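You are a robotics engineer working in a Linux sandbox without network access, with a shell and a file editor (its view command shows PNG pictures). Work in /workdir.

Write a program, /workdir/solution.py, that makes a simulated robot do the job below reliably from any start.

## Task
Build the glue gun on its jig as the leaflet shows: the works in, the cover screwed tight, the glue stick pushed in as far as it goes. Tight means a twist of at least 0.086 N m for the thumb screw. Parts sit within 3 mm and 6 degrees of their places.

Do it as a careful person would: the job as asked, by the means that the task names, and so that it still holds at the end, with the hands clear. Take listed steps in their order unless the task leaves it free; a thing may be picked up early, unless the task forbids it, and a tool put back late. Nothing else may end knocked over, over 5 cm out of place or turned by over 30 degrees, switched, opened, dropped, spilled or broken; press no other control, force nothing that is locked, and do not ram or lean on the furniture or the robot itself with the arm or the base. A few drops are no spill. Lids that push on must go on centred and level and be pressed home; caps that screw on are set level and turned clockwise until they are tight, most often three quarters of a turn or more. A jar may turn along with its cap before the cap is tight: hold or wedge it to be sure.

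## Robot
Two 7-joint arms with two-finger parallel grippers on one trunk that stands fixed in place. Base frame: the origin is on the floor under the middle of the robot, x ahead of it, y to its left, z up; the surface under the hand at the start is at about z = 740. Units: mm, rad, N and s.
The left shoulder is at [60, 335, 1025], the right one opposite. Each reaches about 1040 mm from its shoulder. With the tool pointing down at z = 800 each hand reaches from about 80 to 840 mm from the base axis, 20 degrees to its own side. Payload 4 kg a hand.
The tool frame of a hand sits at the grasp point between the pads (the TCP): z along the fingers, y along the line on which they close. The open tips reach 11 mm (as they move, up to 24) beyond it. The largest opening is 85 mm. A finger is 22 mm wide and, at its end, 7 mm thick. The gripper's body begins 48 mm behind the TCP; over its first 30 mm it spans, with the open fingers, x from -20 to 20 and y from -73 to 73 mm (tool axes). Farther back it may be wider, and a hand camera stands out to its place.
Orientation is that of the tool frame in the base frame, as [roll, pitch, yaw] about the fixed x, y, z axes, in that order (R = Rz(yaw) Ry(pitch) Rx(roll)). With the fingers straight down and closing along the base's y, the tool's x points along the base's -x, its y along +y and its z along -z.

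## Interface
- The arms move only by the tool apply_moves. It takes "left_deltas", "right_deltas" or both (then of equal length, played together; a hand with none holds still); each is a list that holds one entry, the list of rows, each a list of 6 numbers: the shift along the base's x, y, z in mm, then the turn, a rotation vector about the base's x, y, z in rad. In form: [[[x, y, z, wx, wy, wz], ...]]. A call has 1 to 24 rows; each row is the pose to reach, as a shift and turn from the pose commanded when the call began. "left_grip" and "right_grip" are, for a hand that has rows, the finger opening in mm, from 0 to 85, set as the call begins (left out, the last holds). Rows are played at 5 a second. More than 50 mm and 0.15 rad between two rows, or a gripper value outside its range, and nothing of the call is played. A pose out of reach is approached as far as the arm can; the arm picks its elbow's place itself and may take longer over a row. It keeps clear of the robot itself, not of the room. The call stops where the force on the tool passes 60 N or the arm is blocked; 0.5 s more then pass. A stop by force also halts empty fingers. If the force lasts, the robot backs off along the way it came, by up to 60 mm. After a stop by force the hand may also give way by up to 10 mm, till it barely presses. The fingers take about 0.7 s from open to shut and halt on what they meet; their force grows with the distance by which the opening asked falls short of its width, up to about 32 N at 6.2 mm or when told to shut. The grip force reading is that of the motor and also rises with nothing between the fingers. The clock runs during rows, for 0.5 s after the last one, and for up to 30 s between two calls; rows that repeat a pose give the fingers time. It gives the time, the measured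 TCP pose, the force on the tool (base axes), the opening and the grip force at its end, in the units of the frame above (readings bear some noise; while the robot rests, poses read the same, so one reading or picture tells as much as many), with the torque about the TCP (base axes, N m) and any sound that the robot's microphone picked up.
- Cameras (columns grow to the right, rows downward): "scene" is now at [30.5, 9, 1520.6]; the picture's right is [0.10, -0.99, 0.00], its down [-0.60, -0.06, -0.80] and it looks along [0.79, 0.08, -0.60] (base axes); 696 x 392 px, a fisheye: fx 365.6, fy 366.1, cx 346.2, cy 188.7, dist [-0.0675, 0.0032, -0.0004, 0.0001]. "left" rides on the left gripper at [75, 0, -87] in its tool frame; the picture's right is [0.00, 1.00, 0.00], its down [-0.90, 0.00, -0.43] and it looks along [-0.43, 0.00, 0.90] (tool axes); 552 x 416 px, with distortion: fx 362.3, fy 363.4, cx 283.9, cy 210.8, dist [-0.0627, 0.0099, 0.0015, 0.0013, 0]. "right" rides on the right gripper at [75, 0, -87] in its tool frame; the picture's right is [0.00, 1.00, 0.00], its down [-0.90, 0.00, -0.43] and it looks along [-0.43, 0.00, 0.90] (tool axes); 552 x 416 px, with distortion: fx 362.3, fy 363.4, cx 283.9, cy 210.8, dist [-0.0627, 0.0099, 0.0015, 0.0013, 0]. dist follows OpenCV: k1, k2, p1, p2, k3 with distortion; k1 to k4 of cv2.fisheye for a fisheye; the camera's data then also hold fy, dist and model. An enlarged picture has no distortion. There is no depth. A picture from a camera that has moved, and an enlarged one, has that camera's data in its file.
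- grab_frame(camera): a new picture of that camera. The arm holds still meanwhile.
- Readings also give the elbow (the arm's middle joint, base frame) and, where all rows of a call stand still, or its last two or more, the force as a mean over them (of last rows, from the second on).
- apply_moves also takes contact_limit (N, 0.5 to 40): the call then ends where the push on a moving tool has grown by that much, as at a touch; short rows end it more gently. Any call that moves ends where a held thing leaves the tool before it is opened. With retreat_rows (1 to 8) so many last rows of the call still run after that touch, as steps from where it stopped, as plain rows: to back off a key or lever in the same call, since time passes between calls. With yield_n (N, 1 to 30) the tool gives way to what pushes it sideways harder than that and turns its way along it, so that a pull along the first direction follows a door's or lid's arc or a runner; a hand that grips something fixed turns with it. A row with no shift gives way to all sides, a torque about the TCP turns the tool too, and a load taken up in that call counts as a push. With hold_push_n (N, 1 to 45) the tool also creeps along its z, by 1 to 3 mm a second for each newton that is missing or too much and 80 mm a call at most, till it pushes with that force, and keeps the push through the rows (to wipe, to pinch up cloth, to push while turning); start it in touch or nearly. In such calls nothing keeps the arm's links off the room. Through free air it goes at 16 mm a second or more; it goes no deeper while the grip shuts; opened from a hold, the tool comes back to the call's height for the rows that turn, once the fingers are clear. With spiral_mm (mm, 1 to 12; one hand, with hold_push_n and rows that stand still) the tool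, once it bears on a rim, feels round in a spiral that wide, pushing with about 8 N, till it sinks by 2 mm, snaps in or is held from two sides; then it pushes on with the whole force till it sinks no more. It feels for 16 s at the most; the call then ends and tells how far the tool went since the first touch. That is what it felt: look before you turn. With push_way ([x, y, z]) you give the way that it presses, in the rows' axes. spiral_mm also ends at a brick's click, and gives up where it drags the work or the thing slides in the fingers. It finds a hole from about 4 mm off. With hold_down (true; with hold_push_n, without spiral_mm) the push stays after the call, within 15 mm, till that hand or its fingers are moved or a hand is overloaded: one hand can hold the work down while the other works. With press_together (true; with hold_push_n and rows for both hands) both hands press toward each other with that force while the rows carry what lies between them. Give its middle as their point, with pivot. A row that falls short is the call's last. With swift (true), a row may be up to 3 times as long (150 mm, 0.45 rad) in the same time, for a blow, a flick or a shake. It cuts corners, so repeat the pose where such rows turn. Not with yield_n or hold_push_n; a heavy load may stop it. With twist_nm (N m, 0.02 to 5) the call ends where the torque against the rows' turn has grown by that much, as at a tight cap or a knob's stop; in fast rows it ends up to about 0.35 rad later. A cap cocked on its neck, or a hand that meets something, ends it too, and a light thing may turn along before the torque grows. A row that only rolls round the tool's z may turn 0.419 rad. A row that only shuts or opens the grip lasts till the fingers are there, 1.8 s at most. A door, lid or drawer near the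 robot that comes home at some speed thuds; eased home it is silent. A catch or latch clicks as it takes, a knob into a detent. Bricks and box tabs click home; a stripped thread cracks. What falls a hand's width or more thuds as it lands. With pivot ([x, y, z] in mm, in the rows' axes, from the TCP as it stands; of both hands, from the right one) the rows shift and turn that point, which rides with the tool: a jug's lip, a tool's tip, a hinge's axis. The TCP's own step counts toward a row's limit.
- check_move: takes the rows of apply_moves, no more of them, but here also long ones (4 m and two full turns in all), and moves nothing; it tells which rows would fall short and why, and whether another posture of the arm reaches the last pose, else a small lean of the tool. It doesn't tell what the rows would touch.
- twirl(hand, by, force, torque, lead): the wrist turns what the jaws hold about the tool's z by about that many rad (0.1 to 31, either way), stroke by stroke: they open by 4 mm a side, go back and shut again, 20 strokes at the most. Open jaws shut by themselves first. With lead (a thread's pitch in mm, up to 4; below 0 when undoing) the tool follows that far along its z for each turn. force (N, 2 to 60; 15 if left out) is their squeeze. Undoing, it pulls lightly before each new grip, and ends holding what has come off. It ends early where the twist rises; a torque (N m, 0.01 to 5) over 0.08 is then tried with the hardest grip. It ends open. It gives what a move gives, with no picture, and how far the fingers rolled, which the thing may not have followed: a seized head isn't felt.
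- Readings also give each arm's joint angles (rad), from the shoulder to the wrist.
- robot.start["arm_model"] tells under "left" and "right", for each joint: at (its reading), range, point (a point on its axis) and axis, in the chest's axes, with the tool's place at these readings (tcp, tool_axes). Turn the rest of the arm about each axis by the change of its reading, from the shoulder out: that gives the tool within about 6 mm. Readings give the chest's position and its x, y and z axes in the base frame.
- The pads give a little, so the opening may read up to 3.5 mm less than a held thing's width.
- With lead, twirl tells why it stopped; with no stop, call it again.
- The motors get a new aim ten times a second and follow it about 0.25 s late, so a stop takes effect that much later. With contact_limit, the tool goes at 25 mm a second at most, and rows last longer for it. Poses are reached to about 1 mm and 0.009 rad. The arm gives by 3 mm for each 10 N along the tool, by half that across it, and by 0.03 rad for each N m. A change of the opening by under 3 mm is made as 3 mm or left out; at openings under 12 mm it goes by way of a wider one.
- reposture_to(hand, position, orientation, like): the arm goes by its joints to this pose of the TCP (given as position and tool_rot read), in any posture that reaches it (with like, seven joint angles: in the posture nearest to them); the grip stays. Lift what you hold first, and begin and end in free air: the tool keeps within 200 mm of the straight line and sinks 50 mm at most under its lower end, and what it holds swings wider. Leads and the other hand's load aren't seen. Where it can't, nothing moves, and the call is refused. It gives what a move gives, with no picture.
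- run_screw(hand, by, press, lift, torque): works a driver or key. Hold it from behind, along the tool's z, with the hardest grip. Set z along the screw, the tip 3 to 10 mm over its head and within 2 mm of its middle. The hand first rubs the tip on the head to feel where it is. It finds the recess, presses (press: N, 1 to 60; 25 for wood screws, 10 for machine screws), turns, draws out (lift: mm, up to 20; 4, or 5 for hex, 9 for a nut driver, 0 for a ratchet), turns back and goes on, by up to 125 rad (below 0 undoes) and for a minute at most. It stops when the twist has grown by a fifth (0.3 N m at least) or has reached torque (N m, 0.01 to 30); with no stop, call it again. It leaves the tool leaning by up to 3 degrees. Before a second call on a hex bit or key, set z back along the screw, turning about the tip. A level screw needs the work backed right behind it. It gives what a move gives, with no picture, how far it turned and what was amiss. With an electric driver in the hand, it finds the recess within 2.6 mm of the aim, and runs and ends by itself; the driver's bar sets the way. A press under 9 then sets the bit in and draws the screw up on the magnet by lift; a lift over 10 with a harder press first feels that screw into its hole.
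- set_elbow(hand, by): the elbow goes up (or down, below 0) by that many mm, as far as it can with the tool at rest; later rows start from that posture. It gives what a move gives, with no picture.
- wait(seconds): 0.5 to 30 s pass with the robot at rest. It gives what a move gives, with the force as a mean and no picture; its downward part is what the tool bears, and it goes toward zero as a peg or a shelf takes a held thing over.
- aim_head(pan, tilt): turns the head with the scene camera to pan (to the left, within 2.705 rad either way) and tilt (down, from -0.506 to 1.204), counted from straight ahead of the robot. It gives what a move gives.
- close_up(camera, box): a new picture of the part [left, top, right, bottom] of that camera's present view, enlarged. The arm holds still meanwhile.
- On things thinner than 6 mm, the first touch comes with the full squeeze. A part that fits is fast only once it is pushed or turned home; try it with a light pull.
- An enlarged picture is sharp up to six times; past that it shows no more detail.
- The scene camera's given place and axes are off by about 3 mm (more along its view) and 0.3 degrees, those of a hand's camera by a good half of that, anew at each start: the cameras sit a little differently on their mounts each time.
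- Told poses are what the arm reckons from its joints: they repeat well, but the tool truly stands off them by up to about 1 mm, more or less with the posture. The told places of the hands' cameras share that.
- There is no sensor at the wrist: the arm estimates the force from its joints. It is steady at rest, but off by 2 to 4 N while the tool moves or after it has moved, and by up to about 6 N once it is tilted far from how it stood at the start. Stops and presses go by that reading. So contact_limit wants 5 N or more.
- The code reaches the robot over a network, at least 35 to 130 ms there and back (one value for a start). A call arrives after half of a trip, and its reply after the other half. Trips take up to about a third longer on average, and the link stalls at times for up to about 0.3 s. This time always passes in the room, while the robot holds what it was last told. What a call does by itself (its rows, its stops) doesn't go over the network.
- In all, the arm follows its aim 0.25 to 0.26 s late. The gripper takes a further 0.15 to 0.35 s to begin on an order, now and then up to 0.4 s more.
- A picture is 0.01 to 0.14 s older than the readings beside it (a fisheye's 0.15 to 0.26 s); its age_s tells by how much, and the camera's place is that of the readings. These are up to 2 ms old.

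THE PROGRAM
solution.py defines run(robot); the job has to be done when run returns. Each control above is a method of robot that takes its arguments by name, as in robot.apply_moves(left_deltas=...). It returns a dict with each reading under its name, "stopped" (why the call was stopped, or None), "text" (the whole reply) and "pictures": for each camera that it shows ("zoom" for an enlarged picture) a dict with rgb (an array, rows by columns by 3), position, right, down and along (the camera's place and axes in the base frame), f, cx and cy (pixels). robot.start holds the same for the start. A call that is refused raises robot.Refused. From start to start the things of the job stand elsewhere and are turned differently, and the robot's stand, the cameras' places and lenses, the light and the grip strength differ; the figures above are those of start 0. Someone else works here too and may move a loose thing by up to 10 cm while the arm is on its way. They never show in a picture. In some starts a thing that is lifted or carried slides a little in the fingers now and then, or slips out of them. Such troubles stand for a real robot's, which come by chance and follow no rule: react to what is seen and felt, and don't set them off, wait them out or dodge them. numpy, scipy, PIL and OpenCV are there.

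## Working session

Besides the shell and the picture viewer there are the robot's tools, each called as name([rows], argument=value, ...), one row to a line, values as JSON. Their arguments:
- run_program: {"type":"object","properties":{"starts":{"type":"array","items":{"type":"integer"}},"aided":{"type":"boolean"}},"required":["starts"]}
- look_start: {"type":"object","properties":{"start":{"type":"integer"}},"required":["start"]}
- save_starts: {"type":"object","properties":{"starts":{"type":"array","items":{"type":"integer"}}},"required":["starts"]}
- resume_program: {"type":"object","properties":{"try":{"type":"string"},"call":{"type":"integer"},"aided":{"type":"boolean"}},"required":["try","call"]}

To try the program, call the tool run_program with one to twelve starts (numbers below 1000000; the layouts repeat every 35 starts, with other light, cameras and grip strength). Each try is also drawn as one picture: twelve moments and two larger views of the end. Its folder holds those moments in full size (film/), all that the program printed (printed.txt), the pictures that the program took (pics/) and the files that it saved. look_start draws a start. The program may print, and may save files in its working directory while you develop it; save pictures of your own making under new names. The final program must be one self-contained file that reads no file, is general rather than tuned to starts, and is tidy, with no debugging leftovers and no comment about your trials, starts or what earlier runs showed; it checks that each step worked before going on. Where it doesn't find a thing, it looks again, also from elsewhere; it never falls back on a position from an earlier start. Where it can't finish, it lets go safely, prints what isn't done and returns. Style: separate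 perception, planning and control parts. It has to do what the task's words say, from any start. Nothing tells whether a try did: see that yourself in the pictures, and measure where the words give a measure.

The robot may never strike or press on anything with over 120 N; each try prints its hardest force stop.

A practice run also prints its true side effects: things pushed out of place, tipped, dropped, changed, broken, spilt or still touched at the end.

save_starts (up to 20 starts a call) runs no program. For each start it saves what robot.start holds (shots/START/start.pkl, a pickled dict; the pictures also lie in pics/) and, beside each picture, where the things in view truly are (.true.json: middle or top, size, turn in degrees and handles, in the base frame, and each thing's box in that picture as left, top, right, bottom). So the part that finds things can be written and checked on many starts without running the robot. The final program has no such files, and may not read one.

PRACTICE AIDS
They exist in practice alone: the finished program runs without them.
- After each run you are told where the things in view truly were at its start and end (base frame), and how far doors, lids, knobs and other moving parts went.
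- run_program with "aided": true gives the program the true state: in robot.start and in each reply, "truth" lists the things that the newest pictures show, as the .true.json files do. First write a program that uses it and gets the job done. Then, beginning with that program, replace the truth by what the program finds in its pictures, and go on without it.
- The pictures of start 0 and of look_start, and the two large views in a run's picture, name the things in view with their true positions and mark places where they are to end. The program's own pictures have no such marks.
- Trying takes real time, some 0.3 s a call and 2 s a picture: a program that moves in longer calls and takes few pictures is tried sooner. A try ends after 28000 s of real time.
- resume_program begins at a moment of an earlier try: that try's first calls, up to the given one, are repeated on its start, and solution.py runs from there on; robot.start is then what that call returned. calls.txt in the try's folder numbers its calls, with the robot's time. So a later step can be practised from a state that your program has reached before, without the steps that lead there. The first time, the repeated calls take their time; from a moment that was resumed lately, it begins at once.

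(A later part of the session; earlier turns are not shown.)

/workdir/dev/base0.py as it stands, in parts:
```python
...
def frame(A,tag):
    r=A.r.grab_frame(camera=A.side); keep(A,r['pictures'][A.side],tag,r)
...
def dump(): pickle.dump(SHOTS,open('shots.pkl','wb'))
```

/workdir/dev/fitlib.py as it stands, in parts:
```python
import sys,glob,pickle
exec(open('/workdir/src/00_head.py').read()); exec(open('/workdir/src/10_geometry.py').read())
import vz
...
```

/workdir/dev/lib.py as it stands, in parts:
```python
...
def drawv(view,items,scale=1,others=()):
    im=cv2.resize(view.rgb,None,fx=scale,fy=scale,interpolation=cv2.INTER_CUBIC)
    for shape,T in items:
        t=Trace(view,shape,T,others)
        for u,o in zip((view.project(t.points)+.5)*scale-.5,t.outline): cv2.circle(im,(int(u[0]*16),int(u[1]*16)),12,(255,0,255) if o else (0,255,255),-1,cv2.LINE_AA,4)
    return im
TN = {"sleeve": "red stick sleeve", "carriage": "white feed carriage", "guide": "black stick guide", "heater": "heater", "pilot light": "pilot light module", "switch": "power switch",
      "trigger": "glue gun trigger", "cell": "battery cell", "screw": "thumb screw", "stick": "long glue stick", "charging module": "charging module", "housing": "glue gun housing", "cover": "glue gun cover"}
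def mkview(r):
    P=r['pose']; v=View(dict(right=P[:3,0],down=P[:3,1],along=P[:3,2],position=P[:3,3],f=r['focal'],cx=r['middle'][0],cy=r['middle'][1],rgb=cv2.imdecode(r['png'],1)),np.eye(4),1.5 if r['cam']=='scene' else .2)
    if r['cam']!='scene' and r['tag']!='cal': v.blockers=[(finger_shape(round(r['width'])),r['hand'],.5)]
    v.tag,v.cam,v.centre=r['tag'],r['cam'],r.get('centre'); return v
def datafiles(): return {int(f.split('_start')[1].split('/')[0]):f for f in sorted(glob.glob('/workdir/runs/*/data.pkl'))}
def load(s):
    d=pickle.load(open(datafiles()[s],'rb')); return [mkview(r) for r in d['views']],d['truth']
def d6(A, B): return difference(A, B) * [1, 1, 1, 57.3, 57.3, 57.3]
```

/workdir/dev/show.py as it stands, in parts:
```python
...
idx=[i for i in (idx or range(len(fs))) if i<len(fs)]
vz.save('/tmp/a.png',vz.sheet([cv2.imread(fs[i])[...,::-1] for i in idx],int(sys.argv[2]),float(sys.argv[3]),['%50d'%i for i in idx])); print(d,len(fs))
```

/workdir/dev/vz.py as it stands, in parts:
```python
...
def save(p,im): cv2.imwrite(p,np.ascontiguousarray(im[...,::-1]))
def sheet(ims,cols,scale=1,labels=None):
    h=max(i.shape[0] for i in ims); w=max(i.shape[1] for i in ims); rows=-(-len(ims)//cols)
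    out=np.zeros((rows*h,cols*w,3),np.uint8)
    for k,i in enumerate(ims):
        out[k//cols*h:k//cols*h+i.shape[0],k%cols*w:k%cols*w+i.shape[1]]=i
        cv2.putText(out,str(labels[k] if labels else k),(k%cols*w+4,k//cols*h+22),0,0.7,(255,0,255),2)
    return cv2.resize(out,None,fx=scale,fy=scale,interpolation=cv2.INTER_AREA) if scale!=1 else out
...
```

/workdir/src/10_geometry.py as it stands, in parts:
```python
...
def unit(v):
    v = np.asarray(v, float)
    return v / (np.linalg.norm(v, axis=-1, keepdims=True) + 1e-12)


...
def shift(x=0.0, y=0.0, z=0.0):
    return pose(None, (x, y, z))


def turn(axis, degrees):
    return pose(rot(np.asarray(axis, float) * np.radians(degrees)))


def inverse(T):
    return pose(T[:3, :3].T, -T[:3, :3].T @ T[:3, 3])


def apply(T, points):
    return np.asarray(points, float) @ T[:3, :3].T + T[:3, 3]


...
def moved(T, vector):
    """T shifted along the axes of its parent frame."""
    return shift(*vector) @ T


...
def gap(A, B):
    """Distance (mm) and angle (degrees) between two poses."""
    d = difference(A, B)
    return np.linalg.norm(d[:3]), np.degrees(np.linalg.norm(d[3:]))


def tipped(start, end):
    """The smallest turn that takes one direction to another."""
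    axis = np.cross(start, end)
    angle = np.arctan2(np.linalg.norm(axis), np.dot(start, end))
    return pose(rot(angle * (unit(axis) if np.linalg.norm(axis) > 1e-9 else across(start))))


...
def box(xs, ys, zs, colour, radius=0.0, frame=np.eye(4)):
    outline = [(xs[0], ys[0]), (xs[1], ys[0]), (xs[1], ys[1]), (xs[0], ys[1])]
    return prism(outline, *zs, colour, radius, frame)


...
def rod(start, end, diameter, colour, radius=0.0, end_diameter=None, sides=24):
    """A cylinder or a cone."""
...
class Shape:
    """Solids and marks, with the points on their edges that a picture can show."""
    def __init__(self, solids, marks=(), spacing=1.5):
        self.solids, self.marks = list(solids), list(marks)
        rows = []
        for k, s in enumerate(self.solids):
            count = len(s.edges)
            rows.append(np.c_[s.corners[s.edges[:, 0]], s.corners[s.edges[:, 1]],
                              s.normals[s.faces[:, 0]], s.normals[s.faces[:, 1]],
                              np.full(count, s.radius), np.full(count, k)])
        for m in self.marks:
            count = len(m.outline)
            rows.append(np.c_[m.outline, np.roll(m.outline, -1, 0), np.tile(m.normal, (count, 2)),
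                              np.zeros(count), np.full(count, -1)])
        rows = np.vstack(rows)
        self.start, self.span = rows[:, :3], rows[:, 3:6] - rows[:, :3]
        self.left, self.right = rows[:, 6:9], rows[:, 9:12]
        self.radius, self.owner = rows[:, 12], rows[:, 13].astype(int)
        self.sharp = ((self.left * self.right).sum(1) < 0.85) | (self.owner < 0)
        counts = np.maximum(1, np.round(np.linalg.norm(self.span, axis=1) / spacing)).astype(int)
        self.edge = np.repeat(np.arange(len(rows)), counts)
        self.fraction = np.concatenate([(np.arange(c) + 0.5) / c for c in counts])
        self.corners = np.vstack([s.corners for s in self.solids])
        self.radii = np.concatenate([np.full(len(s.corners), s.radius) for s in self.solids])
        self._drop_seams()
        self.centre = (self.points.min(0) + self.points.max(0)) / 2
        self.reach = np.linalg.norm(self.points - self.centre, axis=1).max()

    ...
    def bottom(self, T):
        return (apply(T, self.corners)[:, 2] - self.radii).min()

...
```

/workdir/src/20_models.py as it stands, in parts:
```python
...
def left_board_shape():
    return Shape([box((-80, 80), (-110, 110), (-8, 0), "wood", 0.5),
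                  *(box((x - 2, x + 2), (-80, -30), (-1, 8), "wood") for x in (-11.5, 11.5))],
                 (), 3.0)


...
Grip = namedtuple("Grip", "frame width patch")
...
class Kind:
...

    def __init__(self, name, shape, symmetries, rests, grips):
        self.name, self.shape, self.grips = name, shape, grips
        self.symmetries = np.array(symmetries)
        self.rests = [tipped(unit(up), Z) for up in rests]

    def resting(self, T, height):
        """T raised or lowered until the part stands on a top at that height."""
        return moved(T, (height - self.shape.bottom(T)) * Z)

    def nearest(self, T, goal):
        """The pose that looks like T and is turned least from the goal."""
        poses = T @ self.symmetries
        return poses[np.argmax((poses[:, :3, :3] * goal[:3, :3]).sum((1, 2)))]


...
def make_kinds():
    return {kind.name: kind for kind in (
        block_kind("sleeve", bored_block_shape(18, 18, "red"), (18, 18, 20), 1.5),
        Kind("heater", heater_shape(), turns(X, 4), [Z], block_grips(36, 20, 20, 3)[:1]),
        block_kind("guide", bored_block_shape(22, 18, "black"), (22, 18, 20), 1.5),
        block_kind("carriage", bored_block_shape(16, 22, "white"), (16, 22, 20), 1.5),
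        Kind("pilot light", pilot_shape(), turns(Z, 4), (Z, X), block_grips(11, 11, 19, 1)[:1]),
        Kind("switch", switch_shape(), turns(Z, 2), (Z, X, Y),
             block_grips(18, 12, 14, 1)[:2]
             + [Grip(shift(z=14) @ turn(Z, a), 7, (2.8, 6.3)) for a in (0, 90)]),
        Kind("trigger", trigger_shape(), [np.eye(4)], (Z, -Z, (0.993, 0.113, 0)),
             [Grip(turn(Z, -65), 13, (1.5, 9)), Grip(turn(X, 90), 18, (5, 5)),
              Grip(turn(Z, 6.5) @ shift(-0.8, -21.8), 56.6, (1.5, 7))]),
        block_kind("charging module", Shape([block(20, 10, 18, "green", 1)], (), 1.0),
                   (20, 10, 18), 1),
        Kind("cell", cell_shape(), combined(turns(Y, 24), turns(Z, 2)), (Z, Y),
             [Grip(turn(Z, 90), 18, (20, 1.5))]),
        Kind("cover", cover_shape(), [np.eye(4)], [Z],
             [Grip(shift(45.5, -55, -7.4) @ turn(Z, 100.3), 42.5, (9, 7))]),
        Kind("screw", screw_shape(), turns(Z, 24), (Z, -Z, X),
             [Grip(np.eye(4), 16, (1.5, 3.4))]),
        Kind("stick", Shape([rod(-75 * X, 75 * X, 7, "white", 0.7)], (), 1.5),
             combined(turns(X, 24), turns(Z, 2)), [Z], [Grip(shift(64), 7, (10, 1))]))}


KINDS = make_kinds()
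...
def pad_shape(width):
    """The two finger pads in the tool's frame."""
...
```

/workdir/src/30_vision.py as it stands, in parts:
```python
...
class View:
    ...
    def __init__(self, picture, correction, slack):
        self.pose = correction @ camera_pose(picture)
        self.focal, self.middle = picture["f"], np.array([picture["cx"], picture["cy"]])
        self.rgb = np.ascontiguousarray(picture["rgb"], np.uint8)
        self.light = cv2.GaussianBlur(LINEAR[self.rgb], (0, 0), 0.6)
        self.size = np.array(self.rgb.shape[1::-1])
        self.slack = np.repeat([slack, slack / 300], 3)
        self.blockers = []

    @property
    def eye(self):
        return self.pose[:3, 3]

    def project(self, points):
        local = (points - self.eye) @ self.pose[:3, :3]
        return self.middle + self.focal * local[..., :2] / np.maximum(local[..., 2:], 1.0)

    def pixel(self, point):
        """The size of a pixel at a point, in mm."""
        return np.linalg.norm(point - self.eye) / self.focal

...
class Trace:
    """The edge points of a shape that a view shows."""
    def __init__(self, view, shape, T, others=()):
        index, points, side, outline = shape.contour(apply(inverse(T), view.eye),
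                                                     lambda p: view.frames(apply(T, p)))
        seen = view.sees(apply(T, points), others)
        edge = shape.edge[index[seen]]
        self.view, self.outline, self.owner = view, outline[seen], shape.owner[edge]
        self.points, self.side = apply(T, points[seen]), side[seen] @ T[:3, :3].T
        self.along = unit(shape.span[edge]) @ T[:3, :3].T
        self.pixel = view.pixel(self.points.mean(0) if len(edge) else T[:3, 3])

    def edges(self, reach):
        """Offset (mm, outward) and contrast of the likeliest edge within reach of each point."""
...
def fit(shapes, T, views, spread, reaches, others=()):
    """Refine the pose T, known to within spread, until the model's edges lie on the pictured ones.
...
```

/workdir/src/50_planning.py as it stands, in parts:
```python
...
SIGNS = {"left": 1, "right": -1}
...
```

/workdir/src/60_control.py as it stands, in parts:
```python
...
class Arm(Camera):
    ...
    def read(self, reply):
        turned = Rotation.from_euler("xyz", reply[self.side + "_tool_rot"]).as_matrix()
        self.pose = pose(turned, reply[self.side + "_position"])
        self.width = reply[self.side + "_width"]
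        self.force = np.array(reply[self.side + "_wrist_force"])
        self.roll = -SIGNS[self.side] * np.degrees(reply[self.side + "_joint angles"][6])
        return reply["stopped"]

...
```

```bash
cd /workdir
cat > /tmp/t3.py <<'E'
exec(open('/workdir/dev/lib.py').read())
for s in datafiles():
    V,T=load(s); j=[x for x in T if 'housing' in x['name']][0]['centre']
    print(s,[(np.subtract(x['centre'],j)[:2]-(5,8),x['yaw'],x['size']) for x in T if 'leaflet' in x['name']])
ims=[load(s)[0][6].rgb for s in datafiles()]
vz.save('/tmp/a.png',vz.sheet([load(s)[0][7].rgb for s in datafiles()],4,.62,list(datafiles())))
E
python /tmp/t3.py
```

```text
0 [(array([250.,  -3.]), -89.0, [420.0, 193.0, 265.0])]
15 [(array([255., -19.]), -88.0, [420.0, 193.0, 265.0])]
19 [(array([260.,  -1.]), -90.0, [420.0, 193.0, 265.0])]
36 [(array([259.,  14.]), -89.0, [420.0, 193.0, 265.0])]
39 []
40 [(array([263.,  13.]), -90.0, [420.0, 193.0, 265.0])]
42 []
43 []
44 [(array([256.,   3.]), -88.0, [420.0, 193.0, 265.0])]
48 []
49 [(array([259.,  65.]), -90.0, [420.0, 193.0, 265.0])]
57 [(array([253.,  13.]), -90.0, [420.0, 193.0, 265.0])]
```

View /tmp/a.png

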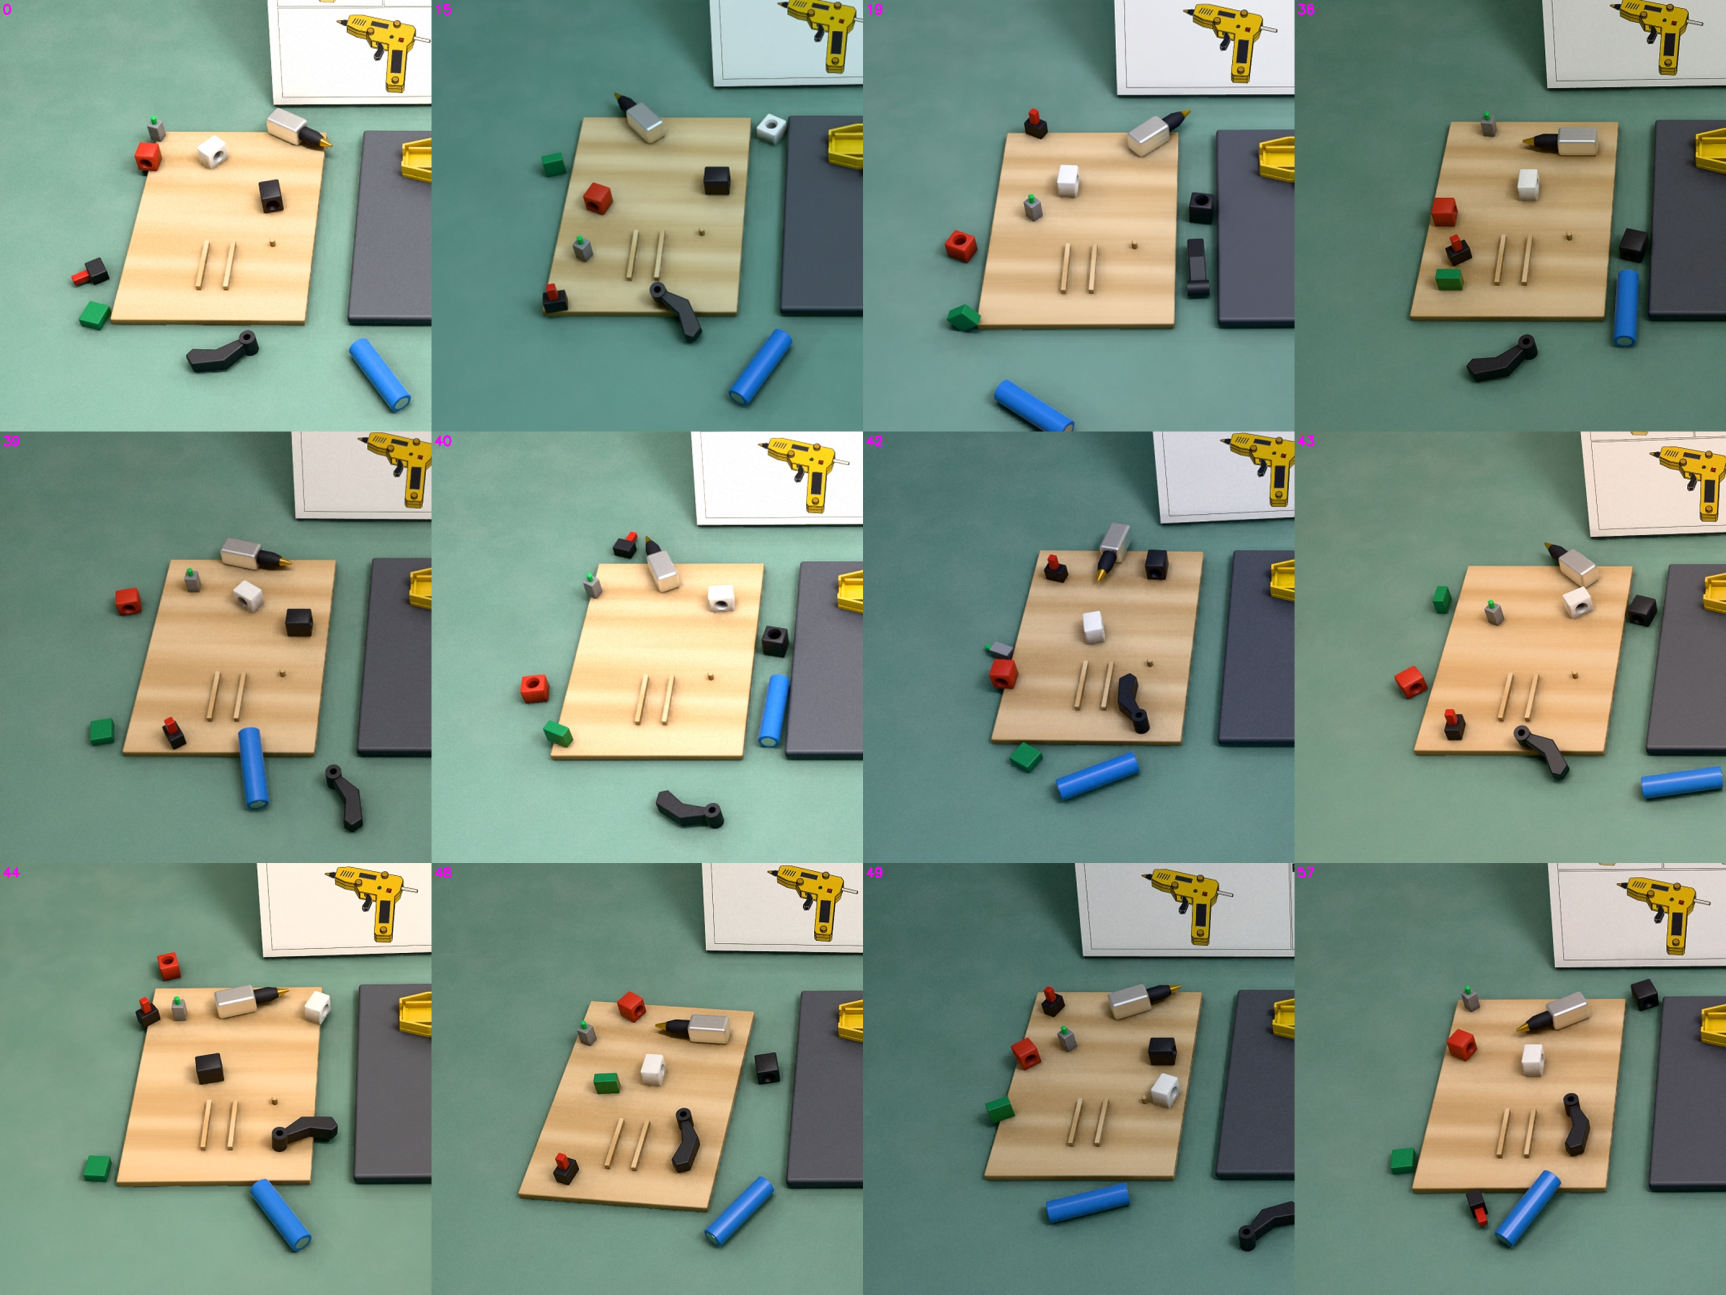

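```bash
cd /workdir && python - <<'E'
p='/workdir/src/20_models.py'; s=open(p).read()
s=s.replace('''    return Shape([box((-80, 80), (-110, 110), (-8, 0), "wood", 0.5),
''','''    return Shape([box((-80, 80), (-110, 110), (-8, 0), "wood", 0.5),
                  rod((45, -30.5, -1), (45, -30.5, 6), 4.6, "wood", sides=8),
''')
s=s.replace('''             [Grip(turn(Z, 90), 18, (20, 1.5))]),''','''             [Grip(turn(Z, 90), 18, (20, 1.5)), Grip(np.eye(4), 65, (6, 6))]),''')
s=s.replace('''             [Grip(np.eye(4), 16, (1.5, 3.4))]),''','''             [Grip(np.eye(4), 16, (1.5, 3.4)), Grip(turn(X, 90), 9, (5.5, 5.5))]),''')
s=s.replace("(Z, -Z, (0.993, 0.113, 0))","(Z, -Z, (0.993, 0.113, 0), (-0.9, -0.44, 0))")
s=s.replace("    def __init__(self, name, shape, symmetries, rests, grips):","    def __init__(self, name, shape, symmetries, rests, grips=()):")
open(p,'w').write(s)
E
cat > src/35_match.py <<'E'
@lru_cache(maxsize=None)
def attitudes(kind, leaning):
    """The distinct ways in which a part may lie: on its rests, or leaning any way."""
    step, tips = min(12.0, 330 / kind.shape.reach), kind.rests
    if leaning:
        step, rank = 16.0, np.arange(140)
        height, angle = 1 - (2 * rank + 1) / 140, rank * np.pi * (3 - np.sqrt(5))
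        ups = np.c_[np.sqrt(1 - height ** 2) * np.array([np.cos(angle), np.sin(angle)]), ].T
        tips = [tipped(np.r_[up, z], Z) for up, z in zip(ups, height)]
    kept, alike = [], np.zeros((0, 16))
    for tip, yaw in itertools.product(tips, np.arange(0, 360, step)):
        T = turn(Z, yaw) @ tip
        if not (alike @ T.ravel() > 2 + 2 * np.cos(np.radians(0.75 * step))).any():
            kept.append(T)
            alike = np.vstack([alike, (T @ kind.symmetries).reshape(-1, 16)])
    return kept


class Cues:
    """Coarse maps of a view: one for each direction of edges and one for each colour."""

    DIRECTIONS, BORDER = 8, 220

    def __init__(self, view, scale):
        light = cv2.resize(view.light, None, fx=scale, fy=scale, interpolation=cv2.INTER_AREA)
        tone = cv2.GaussianBlur((light + 0.004) ** 0.35, (0, 0), 0.6)
        dx, dy = (cv2.Sobel(tone, cv2.CV_32F, i, 1 - i) / 8 for i in (1, 0))
        maps = []
        for angle in np.arange(self.DIRECTIONS) * np.pi / self.DIRECTIONS:
            c, s = np.float32([np.cos(angle), np.sin(angle)])
            edge = np.linalg.norm(c * dx + s * dy, axis=2) - np.linalg.norm(c * dy - s * dx, axis=2)
            edge = np.maximum(edge, 0)
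            edge *= edge / (cv2.dilate(edge, np.ones((5, 5))) + 1e-6)
            maps.append(edge / (edge + 0.012) - 0.3)
        self.scale, self.view = scale, view
        self.maps = np.pad(np.array(maps), [(0, 0)] + [(self.BORDER, self.BORDER)] * 2)

    def place(self, points):
        return (self.view.project(points) + 0.5) * self.scale - 0.5 + self.BORDER

    def votes(self, shape, T, shifts, others):
        """How well the shape matches at T when it is moved by each of the shifts."""
        trace = Trace(self.view, shape, T, others)
        if not len(trace.points):
            return np.zeros(len(shifts))
        centre = apply(T, shape.centre)
        moves = np.round(self.place(centre + shifts) - self.place(centre)).astype(int)
        low, size = moves.min(0), np.ptp(moves, axis=0) + 1
        spots = self.place(trace.points)
        dx, dy = (self.place(trace.points + trace.along) - spots).T
        layers = np.round(np.arctan2(dx, -dy) / np.pi * self.DIRECTIONS).astype(int) % self.DIRECTIONS
        weights = np.where(trace.outline, 1, 0.5) * np.hypot(dx, dy) * trace.length
        windows = sliding_window_view(self.maps, size[::-1], axis=(1, 2))
        x, y = np.clip(np.round(spots).astype(int) + low, 0, np.array(windows.shape[2:0:-1]) - 1).T
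        total = np.tensordot(weights.astype(np.float32), windows[layers, y, x], 1)
        return total[moves[:, 1] - low[1], moves[:, 0] - low[0]]


def match(kind, views, spot, span, floors, turned, count, others=()):
    """The likeliest poses of a part within span of a spot, its lowest point at one of the floors."""
    shape = kind.shape
    cell = max(0.8, shape.reach / 45)
    cues = [view.cues(min(1.0, round(view.pixel(spot) / cell, 1) or 0.1)) for view in views]
    ticks = np.arange(-span, span + cell / 2, cell)
    shifts = np.stack(np.meshgrid(ticks, ticks, np.subtract(floors, np.mean(floors))), -1).reshape(-1, 3)
    found = []
    for T in turned:
        T = kind.resting(moved(T, spot - apply(T, shape.centre)), np.mean(floors))
        votes = sum(c.votes(shape, T, shifts, others) for c in cues)
        found.append((votes.max(), moved(T, shifts[votes.argmax()])))
    best = []
    for _, T in sorted(found, key=lambda item: -item[0]):
        if all(gap(kind.nearest(T, other), other)[1] > 25 for other in best):
            best.append(T)
        if len(best) == count:
            break
    return best


def evidence(shape, T, views, others=()):
    """The share of a shape's edges that the views show, and the length (mm) by which they win."""
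    shown = length = 0.0
    for view in views:
        trace = Trace(view, shape, T, others)
        if len(trace.points) > 5:
            slack = 0.25 + 0.6 * trace.pixel
            error, contrast = trace.edges(2 * slack)
            weights = np.where(trace.outline, 1, 0.5) * trace.length
            shown += weights @ (contrast / (contrast + 4) * np.exp(-(error / slack) ** 2 / 2))
            length += weights.sum()
    return shown / max(length, 1.0), shown - 0.3 * length
E
python - <<'E'
p='/workdir/src/30_vision.py'; s=open(p).read()
s=s.replace('''        self.blockers = []
''','''        self.blockers = []
        self.cues = lru_cache(maxsize=2)(lambda scale: Cues(self, scale))
''',1)
s=s.replace('''        self.along = unit(shape.span[edge]) @ T[:3, :3].T
''','''        self.along, self.length = unit(shape.span[edge]) @ T[:3, :3].T, shape.lengths[edge]
''')
open(p,'w').write(s)
p='/workdir/src/10_geometry.py'; s=open(p).read()
s=s.replace('''        self.edge = np.repeat(np.arange(len(rows)), counts)
''','''        self.lengths = np.linalg.norm(self.span, axis=1) / counts
        self.edge = np.repeat(np.arange(len(rows)), counts)
''')
open(p,'w').write(s)
p='/workdir/src/35_match.py'; s=open(p).read()
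s=s.replace("ups = np.c_[np.sqrt(1 - height ** 2) * np.array([np.cos(angle), np.sin(angle)]), ].T","ups = np.c_[np.cos(angle), np.sin(angle)] * np.sqrt(1 - height ** 2)[:, None]")
open(p,'w').write(s)
E
cat > dev/p1.py <<'E'
exec(open('/workdir/dev/lib.py').read())
from multiprocessing import Pool
cv2.setNumThreads(1)
def one(s):
    V,T=load(s); out=[]
    near=[v for v in V if v.tag in KINDS]
    for a,b in zip(near[::2],near[1::2]):
        k=KINDS[a.tag]; t=time.time(); res=[]
        for leaning in ((False,) if a.tag in('cover','stick') else (False,True)):
            for P in match(k,[a,b],a.centre,10,np.arange(738,764,1.),attitudes(k,leaning),4):
                F=fit(k.shape,P,[a,b],(2,2,2,.15,.15,.15),(2,1.5,1,1,.6,.4,.3)); e=evidence(k.shape,F,[a,b]); res.append((e[1],e[0],leaning,F))
        res.sort(key=lambda r:-r[0]); best=res[0]; alt=[r for r in res if gap(k.nearest(r[3],best[3]),best[3])[1]>20]
        x=[x for x in T if x['name']==TN[a.tag] and np.allclose(x['centre'],a.centre)][0]
        print(s,a.tag,'sum %.0f share %.2f lean %d | alt %.0f %.2f'%(*best[:3],*(alt[0][:2] if alt else (0,0))),'tilt %.0f true %s'%(np.degrees(np.arccos(best[3][2,2])),x.get('tilt')),'bottom %.1f'%k.shape.bottom(best[3]),(apply(best[3],k.shape.centre)-a.centre).round(1),'%.1fs'%(time.time()-t),flush=True)
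        out.append((a.tag,a.centre,best[3]))
    return s,out
print({n:(len(attitudes(k,False)),len(attitudes(k,True))) for n,k in KINDS.items()})
with Pool(2) as p: R=dict(p.map(one,[int(a) for a in sys.argv[1:]] or list(datafiles()),1))
pickle.dump(R,open('/workdir/data/poses.pkl','wb'))
E
OMP_NUM_THREADS=1 python dev/p1.py 19 15
```

```text
{'sleeve': (45, 841), 'heater': (39, 877), 'guide': (45, 841), 'carriage': (45, 841), 'pilot light': (37, 1047), 'switch': (75, 1638), 'trigger': (132, 3080), 'charging module': (45, 841), 'cell': (19, 101), 'cover': (127, 3080), 'screw': (32, 264), 'stick': (41, 108)}
15 charging module sum 58 share 0.58 lean 0 | alt 38 0.48 tilt 90 true 90 bottom 739.6 [ 0.8 -0.4 -0.4] 3.9s
19 sleeve sum 44 share 0.47 lean 0 | alt 33 0.44 tilt 90 true 90 bottom 739.0 [-4.5 -3.9 -0.9] 4.4s
19 charging module sum 27 share 0.43 lean 1 | alt 23 0.41 tilt 38 true 38 bottom 744.6 [ 5.2 -2.9  4.6] 3.8s
15 switch sum 113 share 0.74 lean 1 | alt 41 0.48 tilt 0 true 0 bottom 747.6 [ 0.3  0.  -0.3] 7.7s
19 switch sum 46 share 0.47 lean 1 | alt -0 0.30 tilt 1 true 0 bottom 752.0 [ 4.4 -0.4  4.2] 7.8s
15 pilot light sum 79 share 0.70 lean 1 | alt 67 0.68 tilt 0 true 0 bottom 747.8 [ 0.3 -0.1  0.2] 4.8s
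15 sleeve sum 103 share 0.70 lean 0 | alt 94 0.64 tilt 1 true 0 bottom 747.9 [ 0.3 -0.1  0. ] 4.1s
19 pilot light sum 43 share 0.55 lean 0 | alt 23 0.43 tilt 1 true 0 bottom 750.9 [-6.9 -1.   3.5] 5.1s
19 cell sum 72 share 0.48 lean 0 | alt 22 0.35 tilt 10 true 140 bottom 733.9 [-3.8  3.8 -4.4] 0.9s
15 heater sum 153 share 0.69 lean 1 | alt 34 0.38 tilt 0 true 0 bottom 747.6 [ 0.9  0.5 -0.3] 4.9s
19 carriage sum 45 share 0.46 lean 0 | alt 40 0.46 tilt 2 true 0 bottom 744.1 [-4.   1.7 -3.6] 4.2s
19 heater sum 62 share 0.45 lean 1 | alt 52 0.43 tilt 27 true 0 bottom 741.3 [-4.6  0.8 -2.4] 5.0s
15 trigger sum 160 share 0.65 lean 1 | alt 35 0.38 tilt 19 true 18 bottom 739.5 [-0.1  0.6 -0.4] 15.9s
15 guide sum 91 share 0.61 lean 0 | alt 64 0.52 tilt 0 true 0 bottom 748.0 [0.2 0.2 0. ] 4.1s
19 trigger sum 34 share 0.37 lean 0 | alt 6 0.32 tilt 88 true 90 bottom 743.5 [-3.  -4.5  4.3] 16.0s
15 carriage sum 121 share 0.75 lean 1 | alt 51 0.49 tilt 90 true 90 bottom 739.7 [ 1.   0.  -0.3] 4.1s
15 cell sum 176 share 0.75 lean 1 | alt 30 0.38 tilt 6 true 0 bottom 739.3 [ 0.4 -0.6 -0.5] 0.9s
19 guide sum 27 share 0.40 lean 1 | alt 14 0.35 tilt 78 true 90 bottom 749.6 [-10.1  -0.5  12.8] 4.4s
15 screw sum 58 share 0.62 lean 1 | alt 33 0.48 tilt 180 true 180 bottom 738.4 [ 0.8 -0.5 -1. ] 1.6s
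19 screw sum 49 share 0.66 lean 1 | alt 38 0.51 tilt 3 true 0 bottom 749.4 [-0.1  0.5 -0.1] 1.5s
15 screw sum 47 share 0.55 lean 0 | alt 23 0.42 tilt 180 true 180 bottom 738.5 [ 0.8 -0.7 -0.9] 1.5s
15 stick sum 274 share 0.73 lean 0 | alt -51 0.22 tilt 15 true 8 bottom 758.6 [ 0.1 -5.6 -0.3] 0.3s
19 screw sum 49 share 0.67 lean 0 | alt 39 0.51 tilt 3 true 0 bottom 749.7 [0.2 0.6 0.2] 1.5s
15 cover sum 138 share 0.37 lean 0 | alt -101 0.24 tilt 3 true 0 bottom 738.4 [ 0.9 -0.4 -4.6] 0.9s
19 stick sum 215 share 0.64 lean 0 | alt -51 0.22 tilt 2 true 8 bottom 757.8 [ 0.1 -0.7  0.3] 0.3s
19 cover sum 312 share 0.45 lean 0 | alt -177 0.21 tilt 2 true 0 bottom 742.5 [ 0.3  0.3 -3. ] 0.9s
15 screw sum 62 share 0.64 lean 1 | alt 22 0.43 tilt 88 true 90 bottom 739.8 [ 0.3 -0.3 -0.3] 1.5s
19 screw sum 65 share 0.66 lean 0 | alt 33 0.48 tilt 89 true 90 bottom 739.6 [-0.1 -0.2 -0.4] 1.5s
```

```bash
cd /workdir && cat > dev/p2.py <<'E'
exec(open('/workdir/dev/lib.py').read())
def calviews(s,side):
    d=pickle.load(open(datafiles()[s],'rb')); out=[]
    for r in d['views']:
        if r['tag']=='cal' and r['cam']==side:
            v=mkview(r); v.pose=inverse(r['hand'])@v.pose; v.slack=v.slack/20; v.width=r['width']; out.append(v)
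    return out
if __name__=='__main__':
    ims=[]
    for s in datafiles():
        for side in SIGNS:
            V=calviews(s,side); S=[pad_shape(v.width) for v in V]
            T=fit(S,np.eye(4),V,[3]*3+[.002]*3,(4,4,3,3,2,2,1.5,1,1,.5,.5,.3,.3))
            print(s,side,d6(inverse(T),np.eye(4)).round(2),[round(evidence(a,T,[v])[0],2) for a,v in zip(S,V)])
            ims.append(drawv(V[1],[(S[1],T)]))
    vz.save('/tmp/a.png',vz.sheet(ims,6,.6))
E
python dev/p2.py
```

```text
0 left [ 1.89 -1.49 -4.31  0.07 -0.01  0.17] [np.float64(0.71), np.float64(0.8)]
0 right [-0.32  1.58  2.83  0.11 -0.06  0.01] [np.float64(0.75), np.float64(0.83)]
15 left [-0.4  -1.2   1.65  0.05  0.02  0.04] [np.float64(0.72), np.float64(0.81)]
15 right [ 0.59  1.12  4.1  -0.15  0.03 -0.08] [np.float64(0.72), np.float64(0.81)]
19 left [-1.13  1.14 -0.54  0.09 -0.01  0.11] [np.float64(0.32), np.float64(0.34)]
19 right [ 1.95  0.68  3.78 -0.1  -0.02  0.08] [np.float64(0.68), np.float64(0.76)]
36 left [-0.89  1.22 -0.99 -0.09 -0.03 -0.02] [np.float64(0.67), np.float64(0.74)]
36 right [ 3.11  1.14  2.23 -0.02  0.05  0.05] [np.float64(0.72), np.float64(0.82)]
39 left [-0.81 -0.55 -1.73  0.19  0.08 -0.01] [np.float64(0.72), np.float64(0.79)]
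39 right [ 0.35 -1.2   1.89  0.17 -0.04 -0.07] [np.float64(0.74), np.float64(0.8)]
40 left [-2.59 -0.88  0.99  0.07 -0.    0.1 ] [np.float64(0.76), np.float64(0.8)]
40 right [ 3.17 -1.27  3.12  0.06 -0.02  0.16] [np.float64(0.78), np.float64(0.84)]
42 left [-1.32 -0.19 -1.7   0.08 -0.05 -0.02] [np.float64(0.67), np.float64(0.75)]
42 right [ 1.97 -0.16  2.64  0.07 -0.01  0.04] [np.float64(0.72), np.float64(0.82)]
43 left [-0.82  2.22  1.47 -0.1  -0.    0.01] [np.float64(0.72), np.float64(0.8)]
43 right [ 3.26  2.22 -0.11 -0.09  0.02 -0.07] [np.float64(0.75), np.float64(0.82)]
44 left [ 1.35 -2.01 -0.06  0.03 -0.02 -0.05] [np.float64(0.71), np.float64(0.81)]
44 right [ 0.42 -0.66  2.91  0.   -0.06 -0.03] [np.float64(0.74), np.float64(0.82)]
48 left [-3.11 -1.75  1.62 -0.03 -0.05 -0.  ] [np.float64(0.7), np.float64(0.78)]
48 right [ 0.41 -0.37  4.92 -0.08  0.06 -0.05] [np.float64(0.76), np.float64(0.76)]
49 left [-0.43 -1.96  0.18 -0.04  0.03  0.03] [np.float64(0.7), np.float64(0.79)]
49 right [ 3.65 -0.75  5.2   0.04 -0.01 -0.08] [np.float64(0.77), np.float64(0.83)]
57 left [-1.4  -1.62  0.05  0.01 -0.02  0.07] [np.float64(0.7), np.float64(0.79)]
57 right [ 2.66  1.53 -1.31  0.03  0.08 -0.06] [np.float64(0.71), np.float64(0.79)]
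```

View /tmp/a.png

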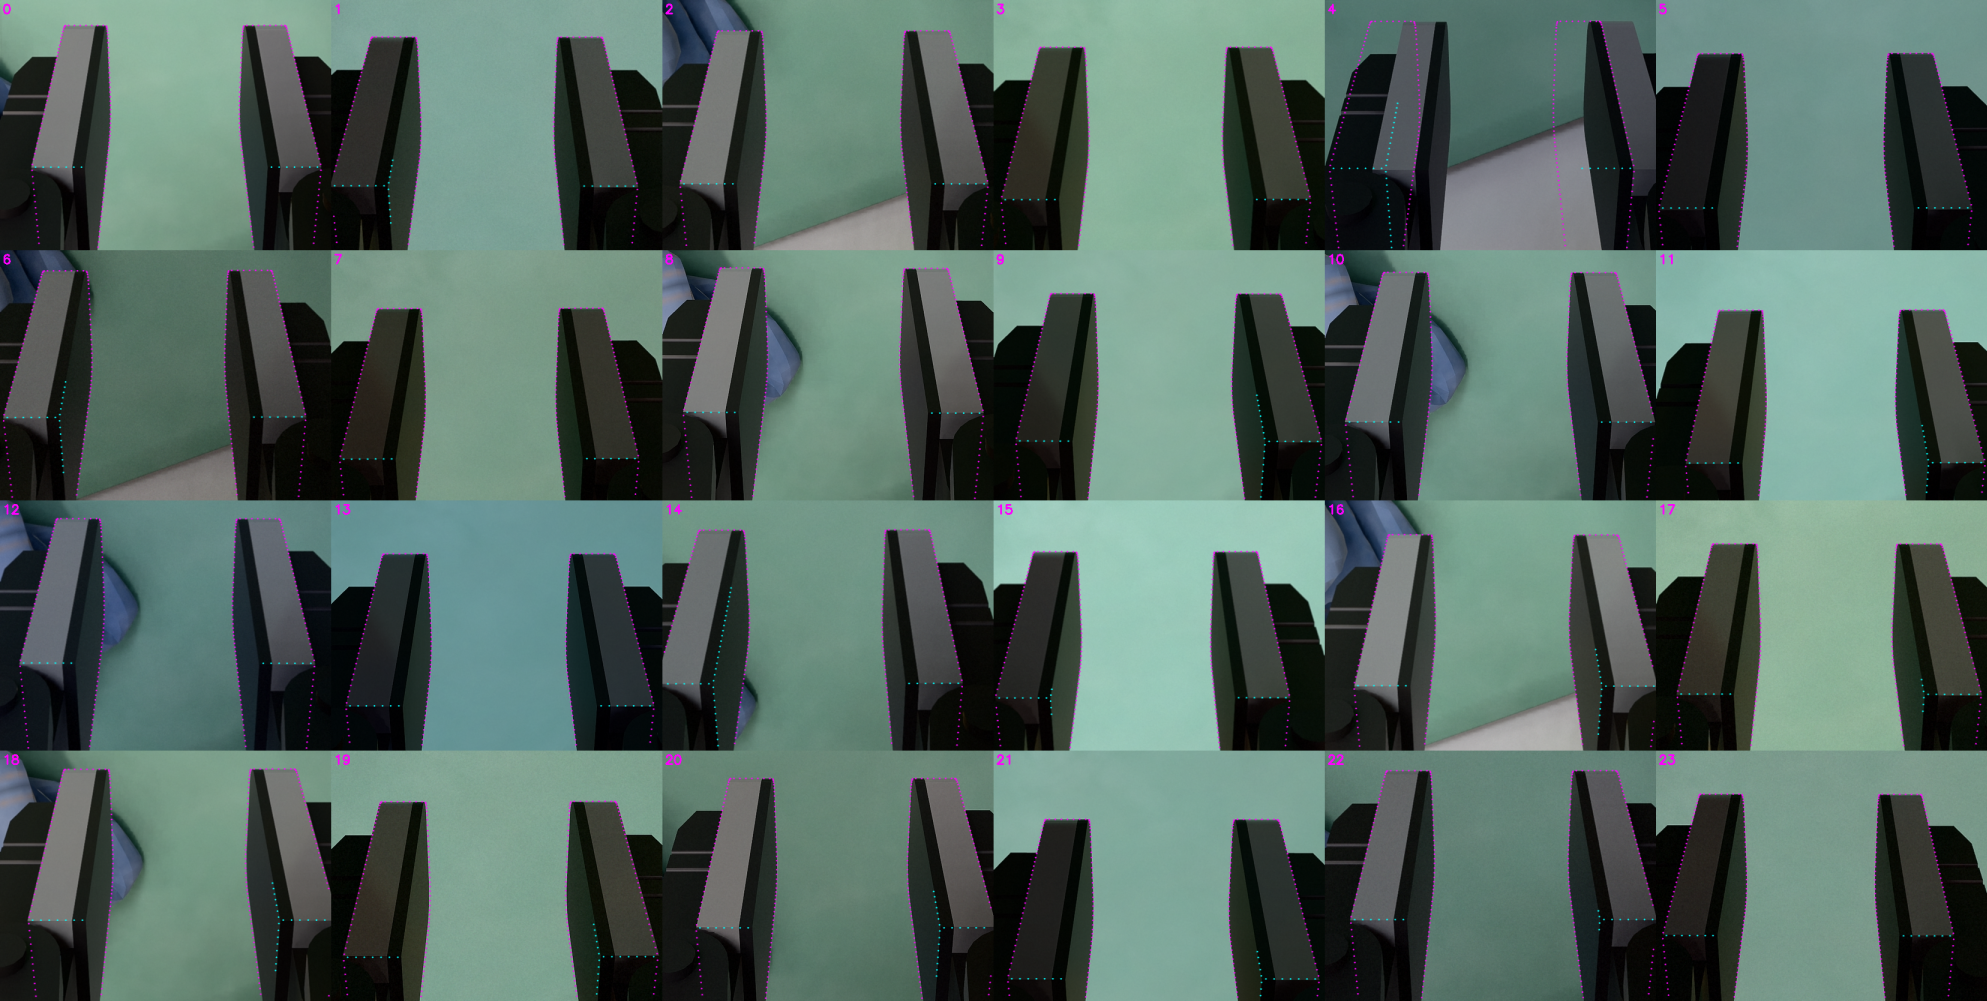

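```bash
cd /workdir && python - <<'E'
p='/workdir/src/35_match.py'; s=open(p).read()
s+='''

def mount_error(widths, views):
    """How a hand camera sits off its told place, from views of the pads in the tool's frame."""
    shapes, results = [pad_shape(width) for width in widths], []
    for guess in itertools.product((-2.5, 2.5), (-4, 0, 4), (-2.5, 2.5)):
        T = fit(shapes, shift(*guess), views, [3] * 3 + [0.002] * 3, (4, 3, 2, 2, 1.5, 1, 1, 0.5))
        results.append((sum(evidence(s, T, [view])[0] for s, view in zip(shapes, views)), T))
    share, T = max(results, key=lambda result: result[0])
    T = fit(shapes, shift(*T[:3, 3]), views, [3] * 3 + [0.002] * 3, (1, 0.5, 0.5, 0.3, 0.3))
    return inverse(T), share / len(views)
'''
open(p,'w').write(s)
p='/workdir/dev/lib.py'; s=open(p).read()
s=s.replace('''def load(s):
    d=pickle.load(open(datafiles()[s],'rb')); return''','''def load(s):
    d=pickle.load(open(datafiles()[s],'rb'))
    if s==19:
        from_=pickle.load(open('/workdir/data/fix19.pkl','rb'))
        for r in d['views']:
            if r['cam']=='left' and r['tag']!='cal': r['pose']=r['hand']@from_@inverse(r['hand'])@r['pose']
    return''')
open(p,'w').write(s)
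E
cat > /tmp/t4.py <<'E'
__name__='x'; exec(open('/workdir/dev/p2.py').read())
for s,side in ((19,'left'),(0,'left'),(49,'right'),(48,'right')):
    V=calviews(s,side); S=[pad_shape(v.width) for v in V]; t=time.time()
    T=fit(S,np.eye(4),V,[3]*3+[.002]*3,(4,4,3,3,2,2,1.5,1,1,.5,.5,.3,.3)); C,sh=mount_error([v.width for v in V],V); print(s,d6(C,np.eye(4)),d6(inverse(T),np.eye(4)),sh,time.time()-t)
    if s==19: pickle.dump(C@T,open('/workdir/data/fix19.pkl','wb'))
E
python /tmp/t4.py
python - <<'E'
p='/workdir/dev/p1.py'; s=open(p).read()
s=s.replace("F=fit(k.shape,P,[a,b],(2,2,2,.15,.15,.15),(2,1.5,1,1,.6,.4,.3))","F=fit(k.shape,P,[a,b],(3,3,3,.15,.15,.15),(5,4,3)*(k.shape.reach>60)+(2,1.5,1,1,.6,.4,.3))")
s=s.replace("        print(s,a.tag,","        if best[1]<.6 or (alt and alt[0][0]>.85*best[0]) or np.abs(apply(best[3],k.shape.centre)-a.centre).max()>1.6: print(s,a.tag,")
open(p,'w').write(s)
E
OMP_NUM_THREADS=1 python dev/p1.py
```

```text
19 [-1.094 -3.929 -0.521  0.127 -0.012  0.196] [-1.128  1.14  -0.536  0.086 -0.013  0.108] 0.7521728475564309 1.4961206912994385
0 [ 1.894 -1.486 -4.314  0.073 -0.014  0.169] [ 1.892 -1.486 -4.309  0.073 -0.014  0.169] 0.7585435822710497 1.4667420387268066
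49 [ 3.65  -0.751  5.205  0.038 -0.016 -0.076] [ 3.651 -0.751  5.201  0.039 -0.015 -0.076] 0.7989829025591623 1.4288158416748047
48 [ 0.406 -0.368  4.935 -0.075  0.059 -0.052] [ 0.411 -0.368  4.922 -0.076  0.062 -0.051] 0.7652481758279215 1.4710509777069092
{'sleeve': (45, 841), 'heater': (39, 877), 'guide': (45, 841), 'carriage': (45, 841), 'pilot light': (37, 1047), 'switch': (75, 1638), 'trigger': (132, 3080), 'charging module': (45, 841), 'cell': (19, 101), 'cover': (127, 3080), 'screw': (32, 264), 'stick': (41, 108)}multiprocessing.pool.RemoteTraceback: 
"""
Traceback (most recent call last):
  File "/workdir/dev/p1.py", line 11, in one
    F=fit(k.shape,P,[a,b],(3,3,3,.15,.15,.15),(5,4,3)*(k.shape.reach>60)+(2,1.5,1,1,.6,.4,.3)); e=evidence(k.shape,F,[a,b]); res.append((e[1],e[0],leaning,F))
                                              ~~~~~~~^^~~~~~~~~~~~~~~~~~
TypeError: can't multiply sequence by non-int of type 'numpy.bool'
"""

The above exception was the direct cause of the following exception:

Traceback (most recent call last):
  File "/workdir/dev/p1.py", line 18, in <module>
    with Pool(2) as p: R=dict(p.map(one,[int(a) for a in sys.argv[1:]] or list(datafiles()),1))
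                              ~~~~~^^^^^^^^^^^^^^^^^^^^^^^^^^^^^^^^^^^^^^^^^^^^^^^^^^^^^^^^^^^
TypeError: can't multiply sequence by non-int of type 'numpy.bool'
```

```bash
cd /workdir && sed -i 's/(5,4,3)\*(k.shape.reach>60)/(5,4,3)*int(k.shape.reach>60)/' dev/p1.py && time OMP_NUM_THREADS=1 python dev/p1.py | sort -k2,2 -s | cut -c1-130
```

```text
Still running in the background as job /tmp/bash_jobs.1000/80fea30bd12d (pid 4710).
```

```bash
top -bn1 | head -12; cat /tmp/bash_jobs.1000/80fea30bd12d/stdout | head; free -m
```

```text
top - 04:52:25 up  5:01,  0 users,  load average: 0.10, 0.24, 0.47
Tasks: 87 total, 1 running, 86 sleep, 0 d-sleep, 0 stopped, 0 zombie
%Cpu(s):  0.0 us,  2.4 sy,  0.0 ni, 97.6 id,  0.0 wa,  0.0 hi,  0.0 si,  0.0 st 
MiB Mem :   3984.7 total,   1808.9 free,   2244.3 used,    111.4 buff/cache     
MiB Swap:      0.0 total,      0.0 free,      0.0 used.   1740.5 avail Mem 

  PID USER      PR  NI    VIRT    RES    SHR S  %CPU  %MEM     TIME+ COMMAND
    1 root      10 -10   65868  13664  10116 S   0.0   0.3   0:47.43 process_a+
    2 root      20   0       0      0      0 S   0.0   0.0   0:00.00 kthreadd
    3 root      20   0       0      0      0 S   0.0   0.0   0:00.00 pool_work+
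    4 root       0 -20       0      0      0 I   0.0   0.0   0:00.00 kworker/R+
    5 root       0 -20       0      0      0 I   0.0   0.0   0:00.00 kworker/R+
               total        used        free      shared  buff/cache   available
Mem:            3984        2244        1808          13         111        1740
Swap:              0           0           0
```

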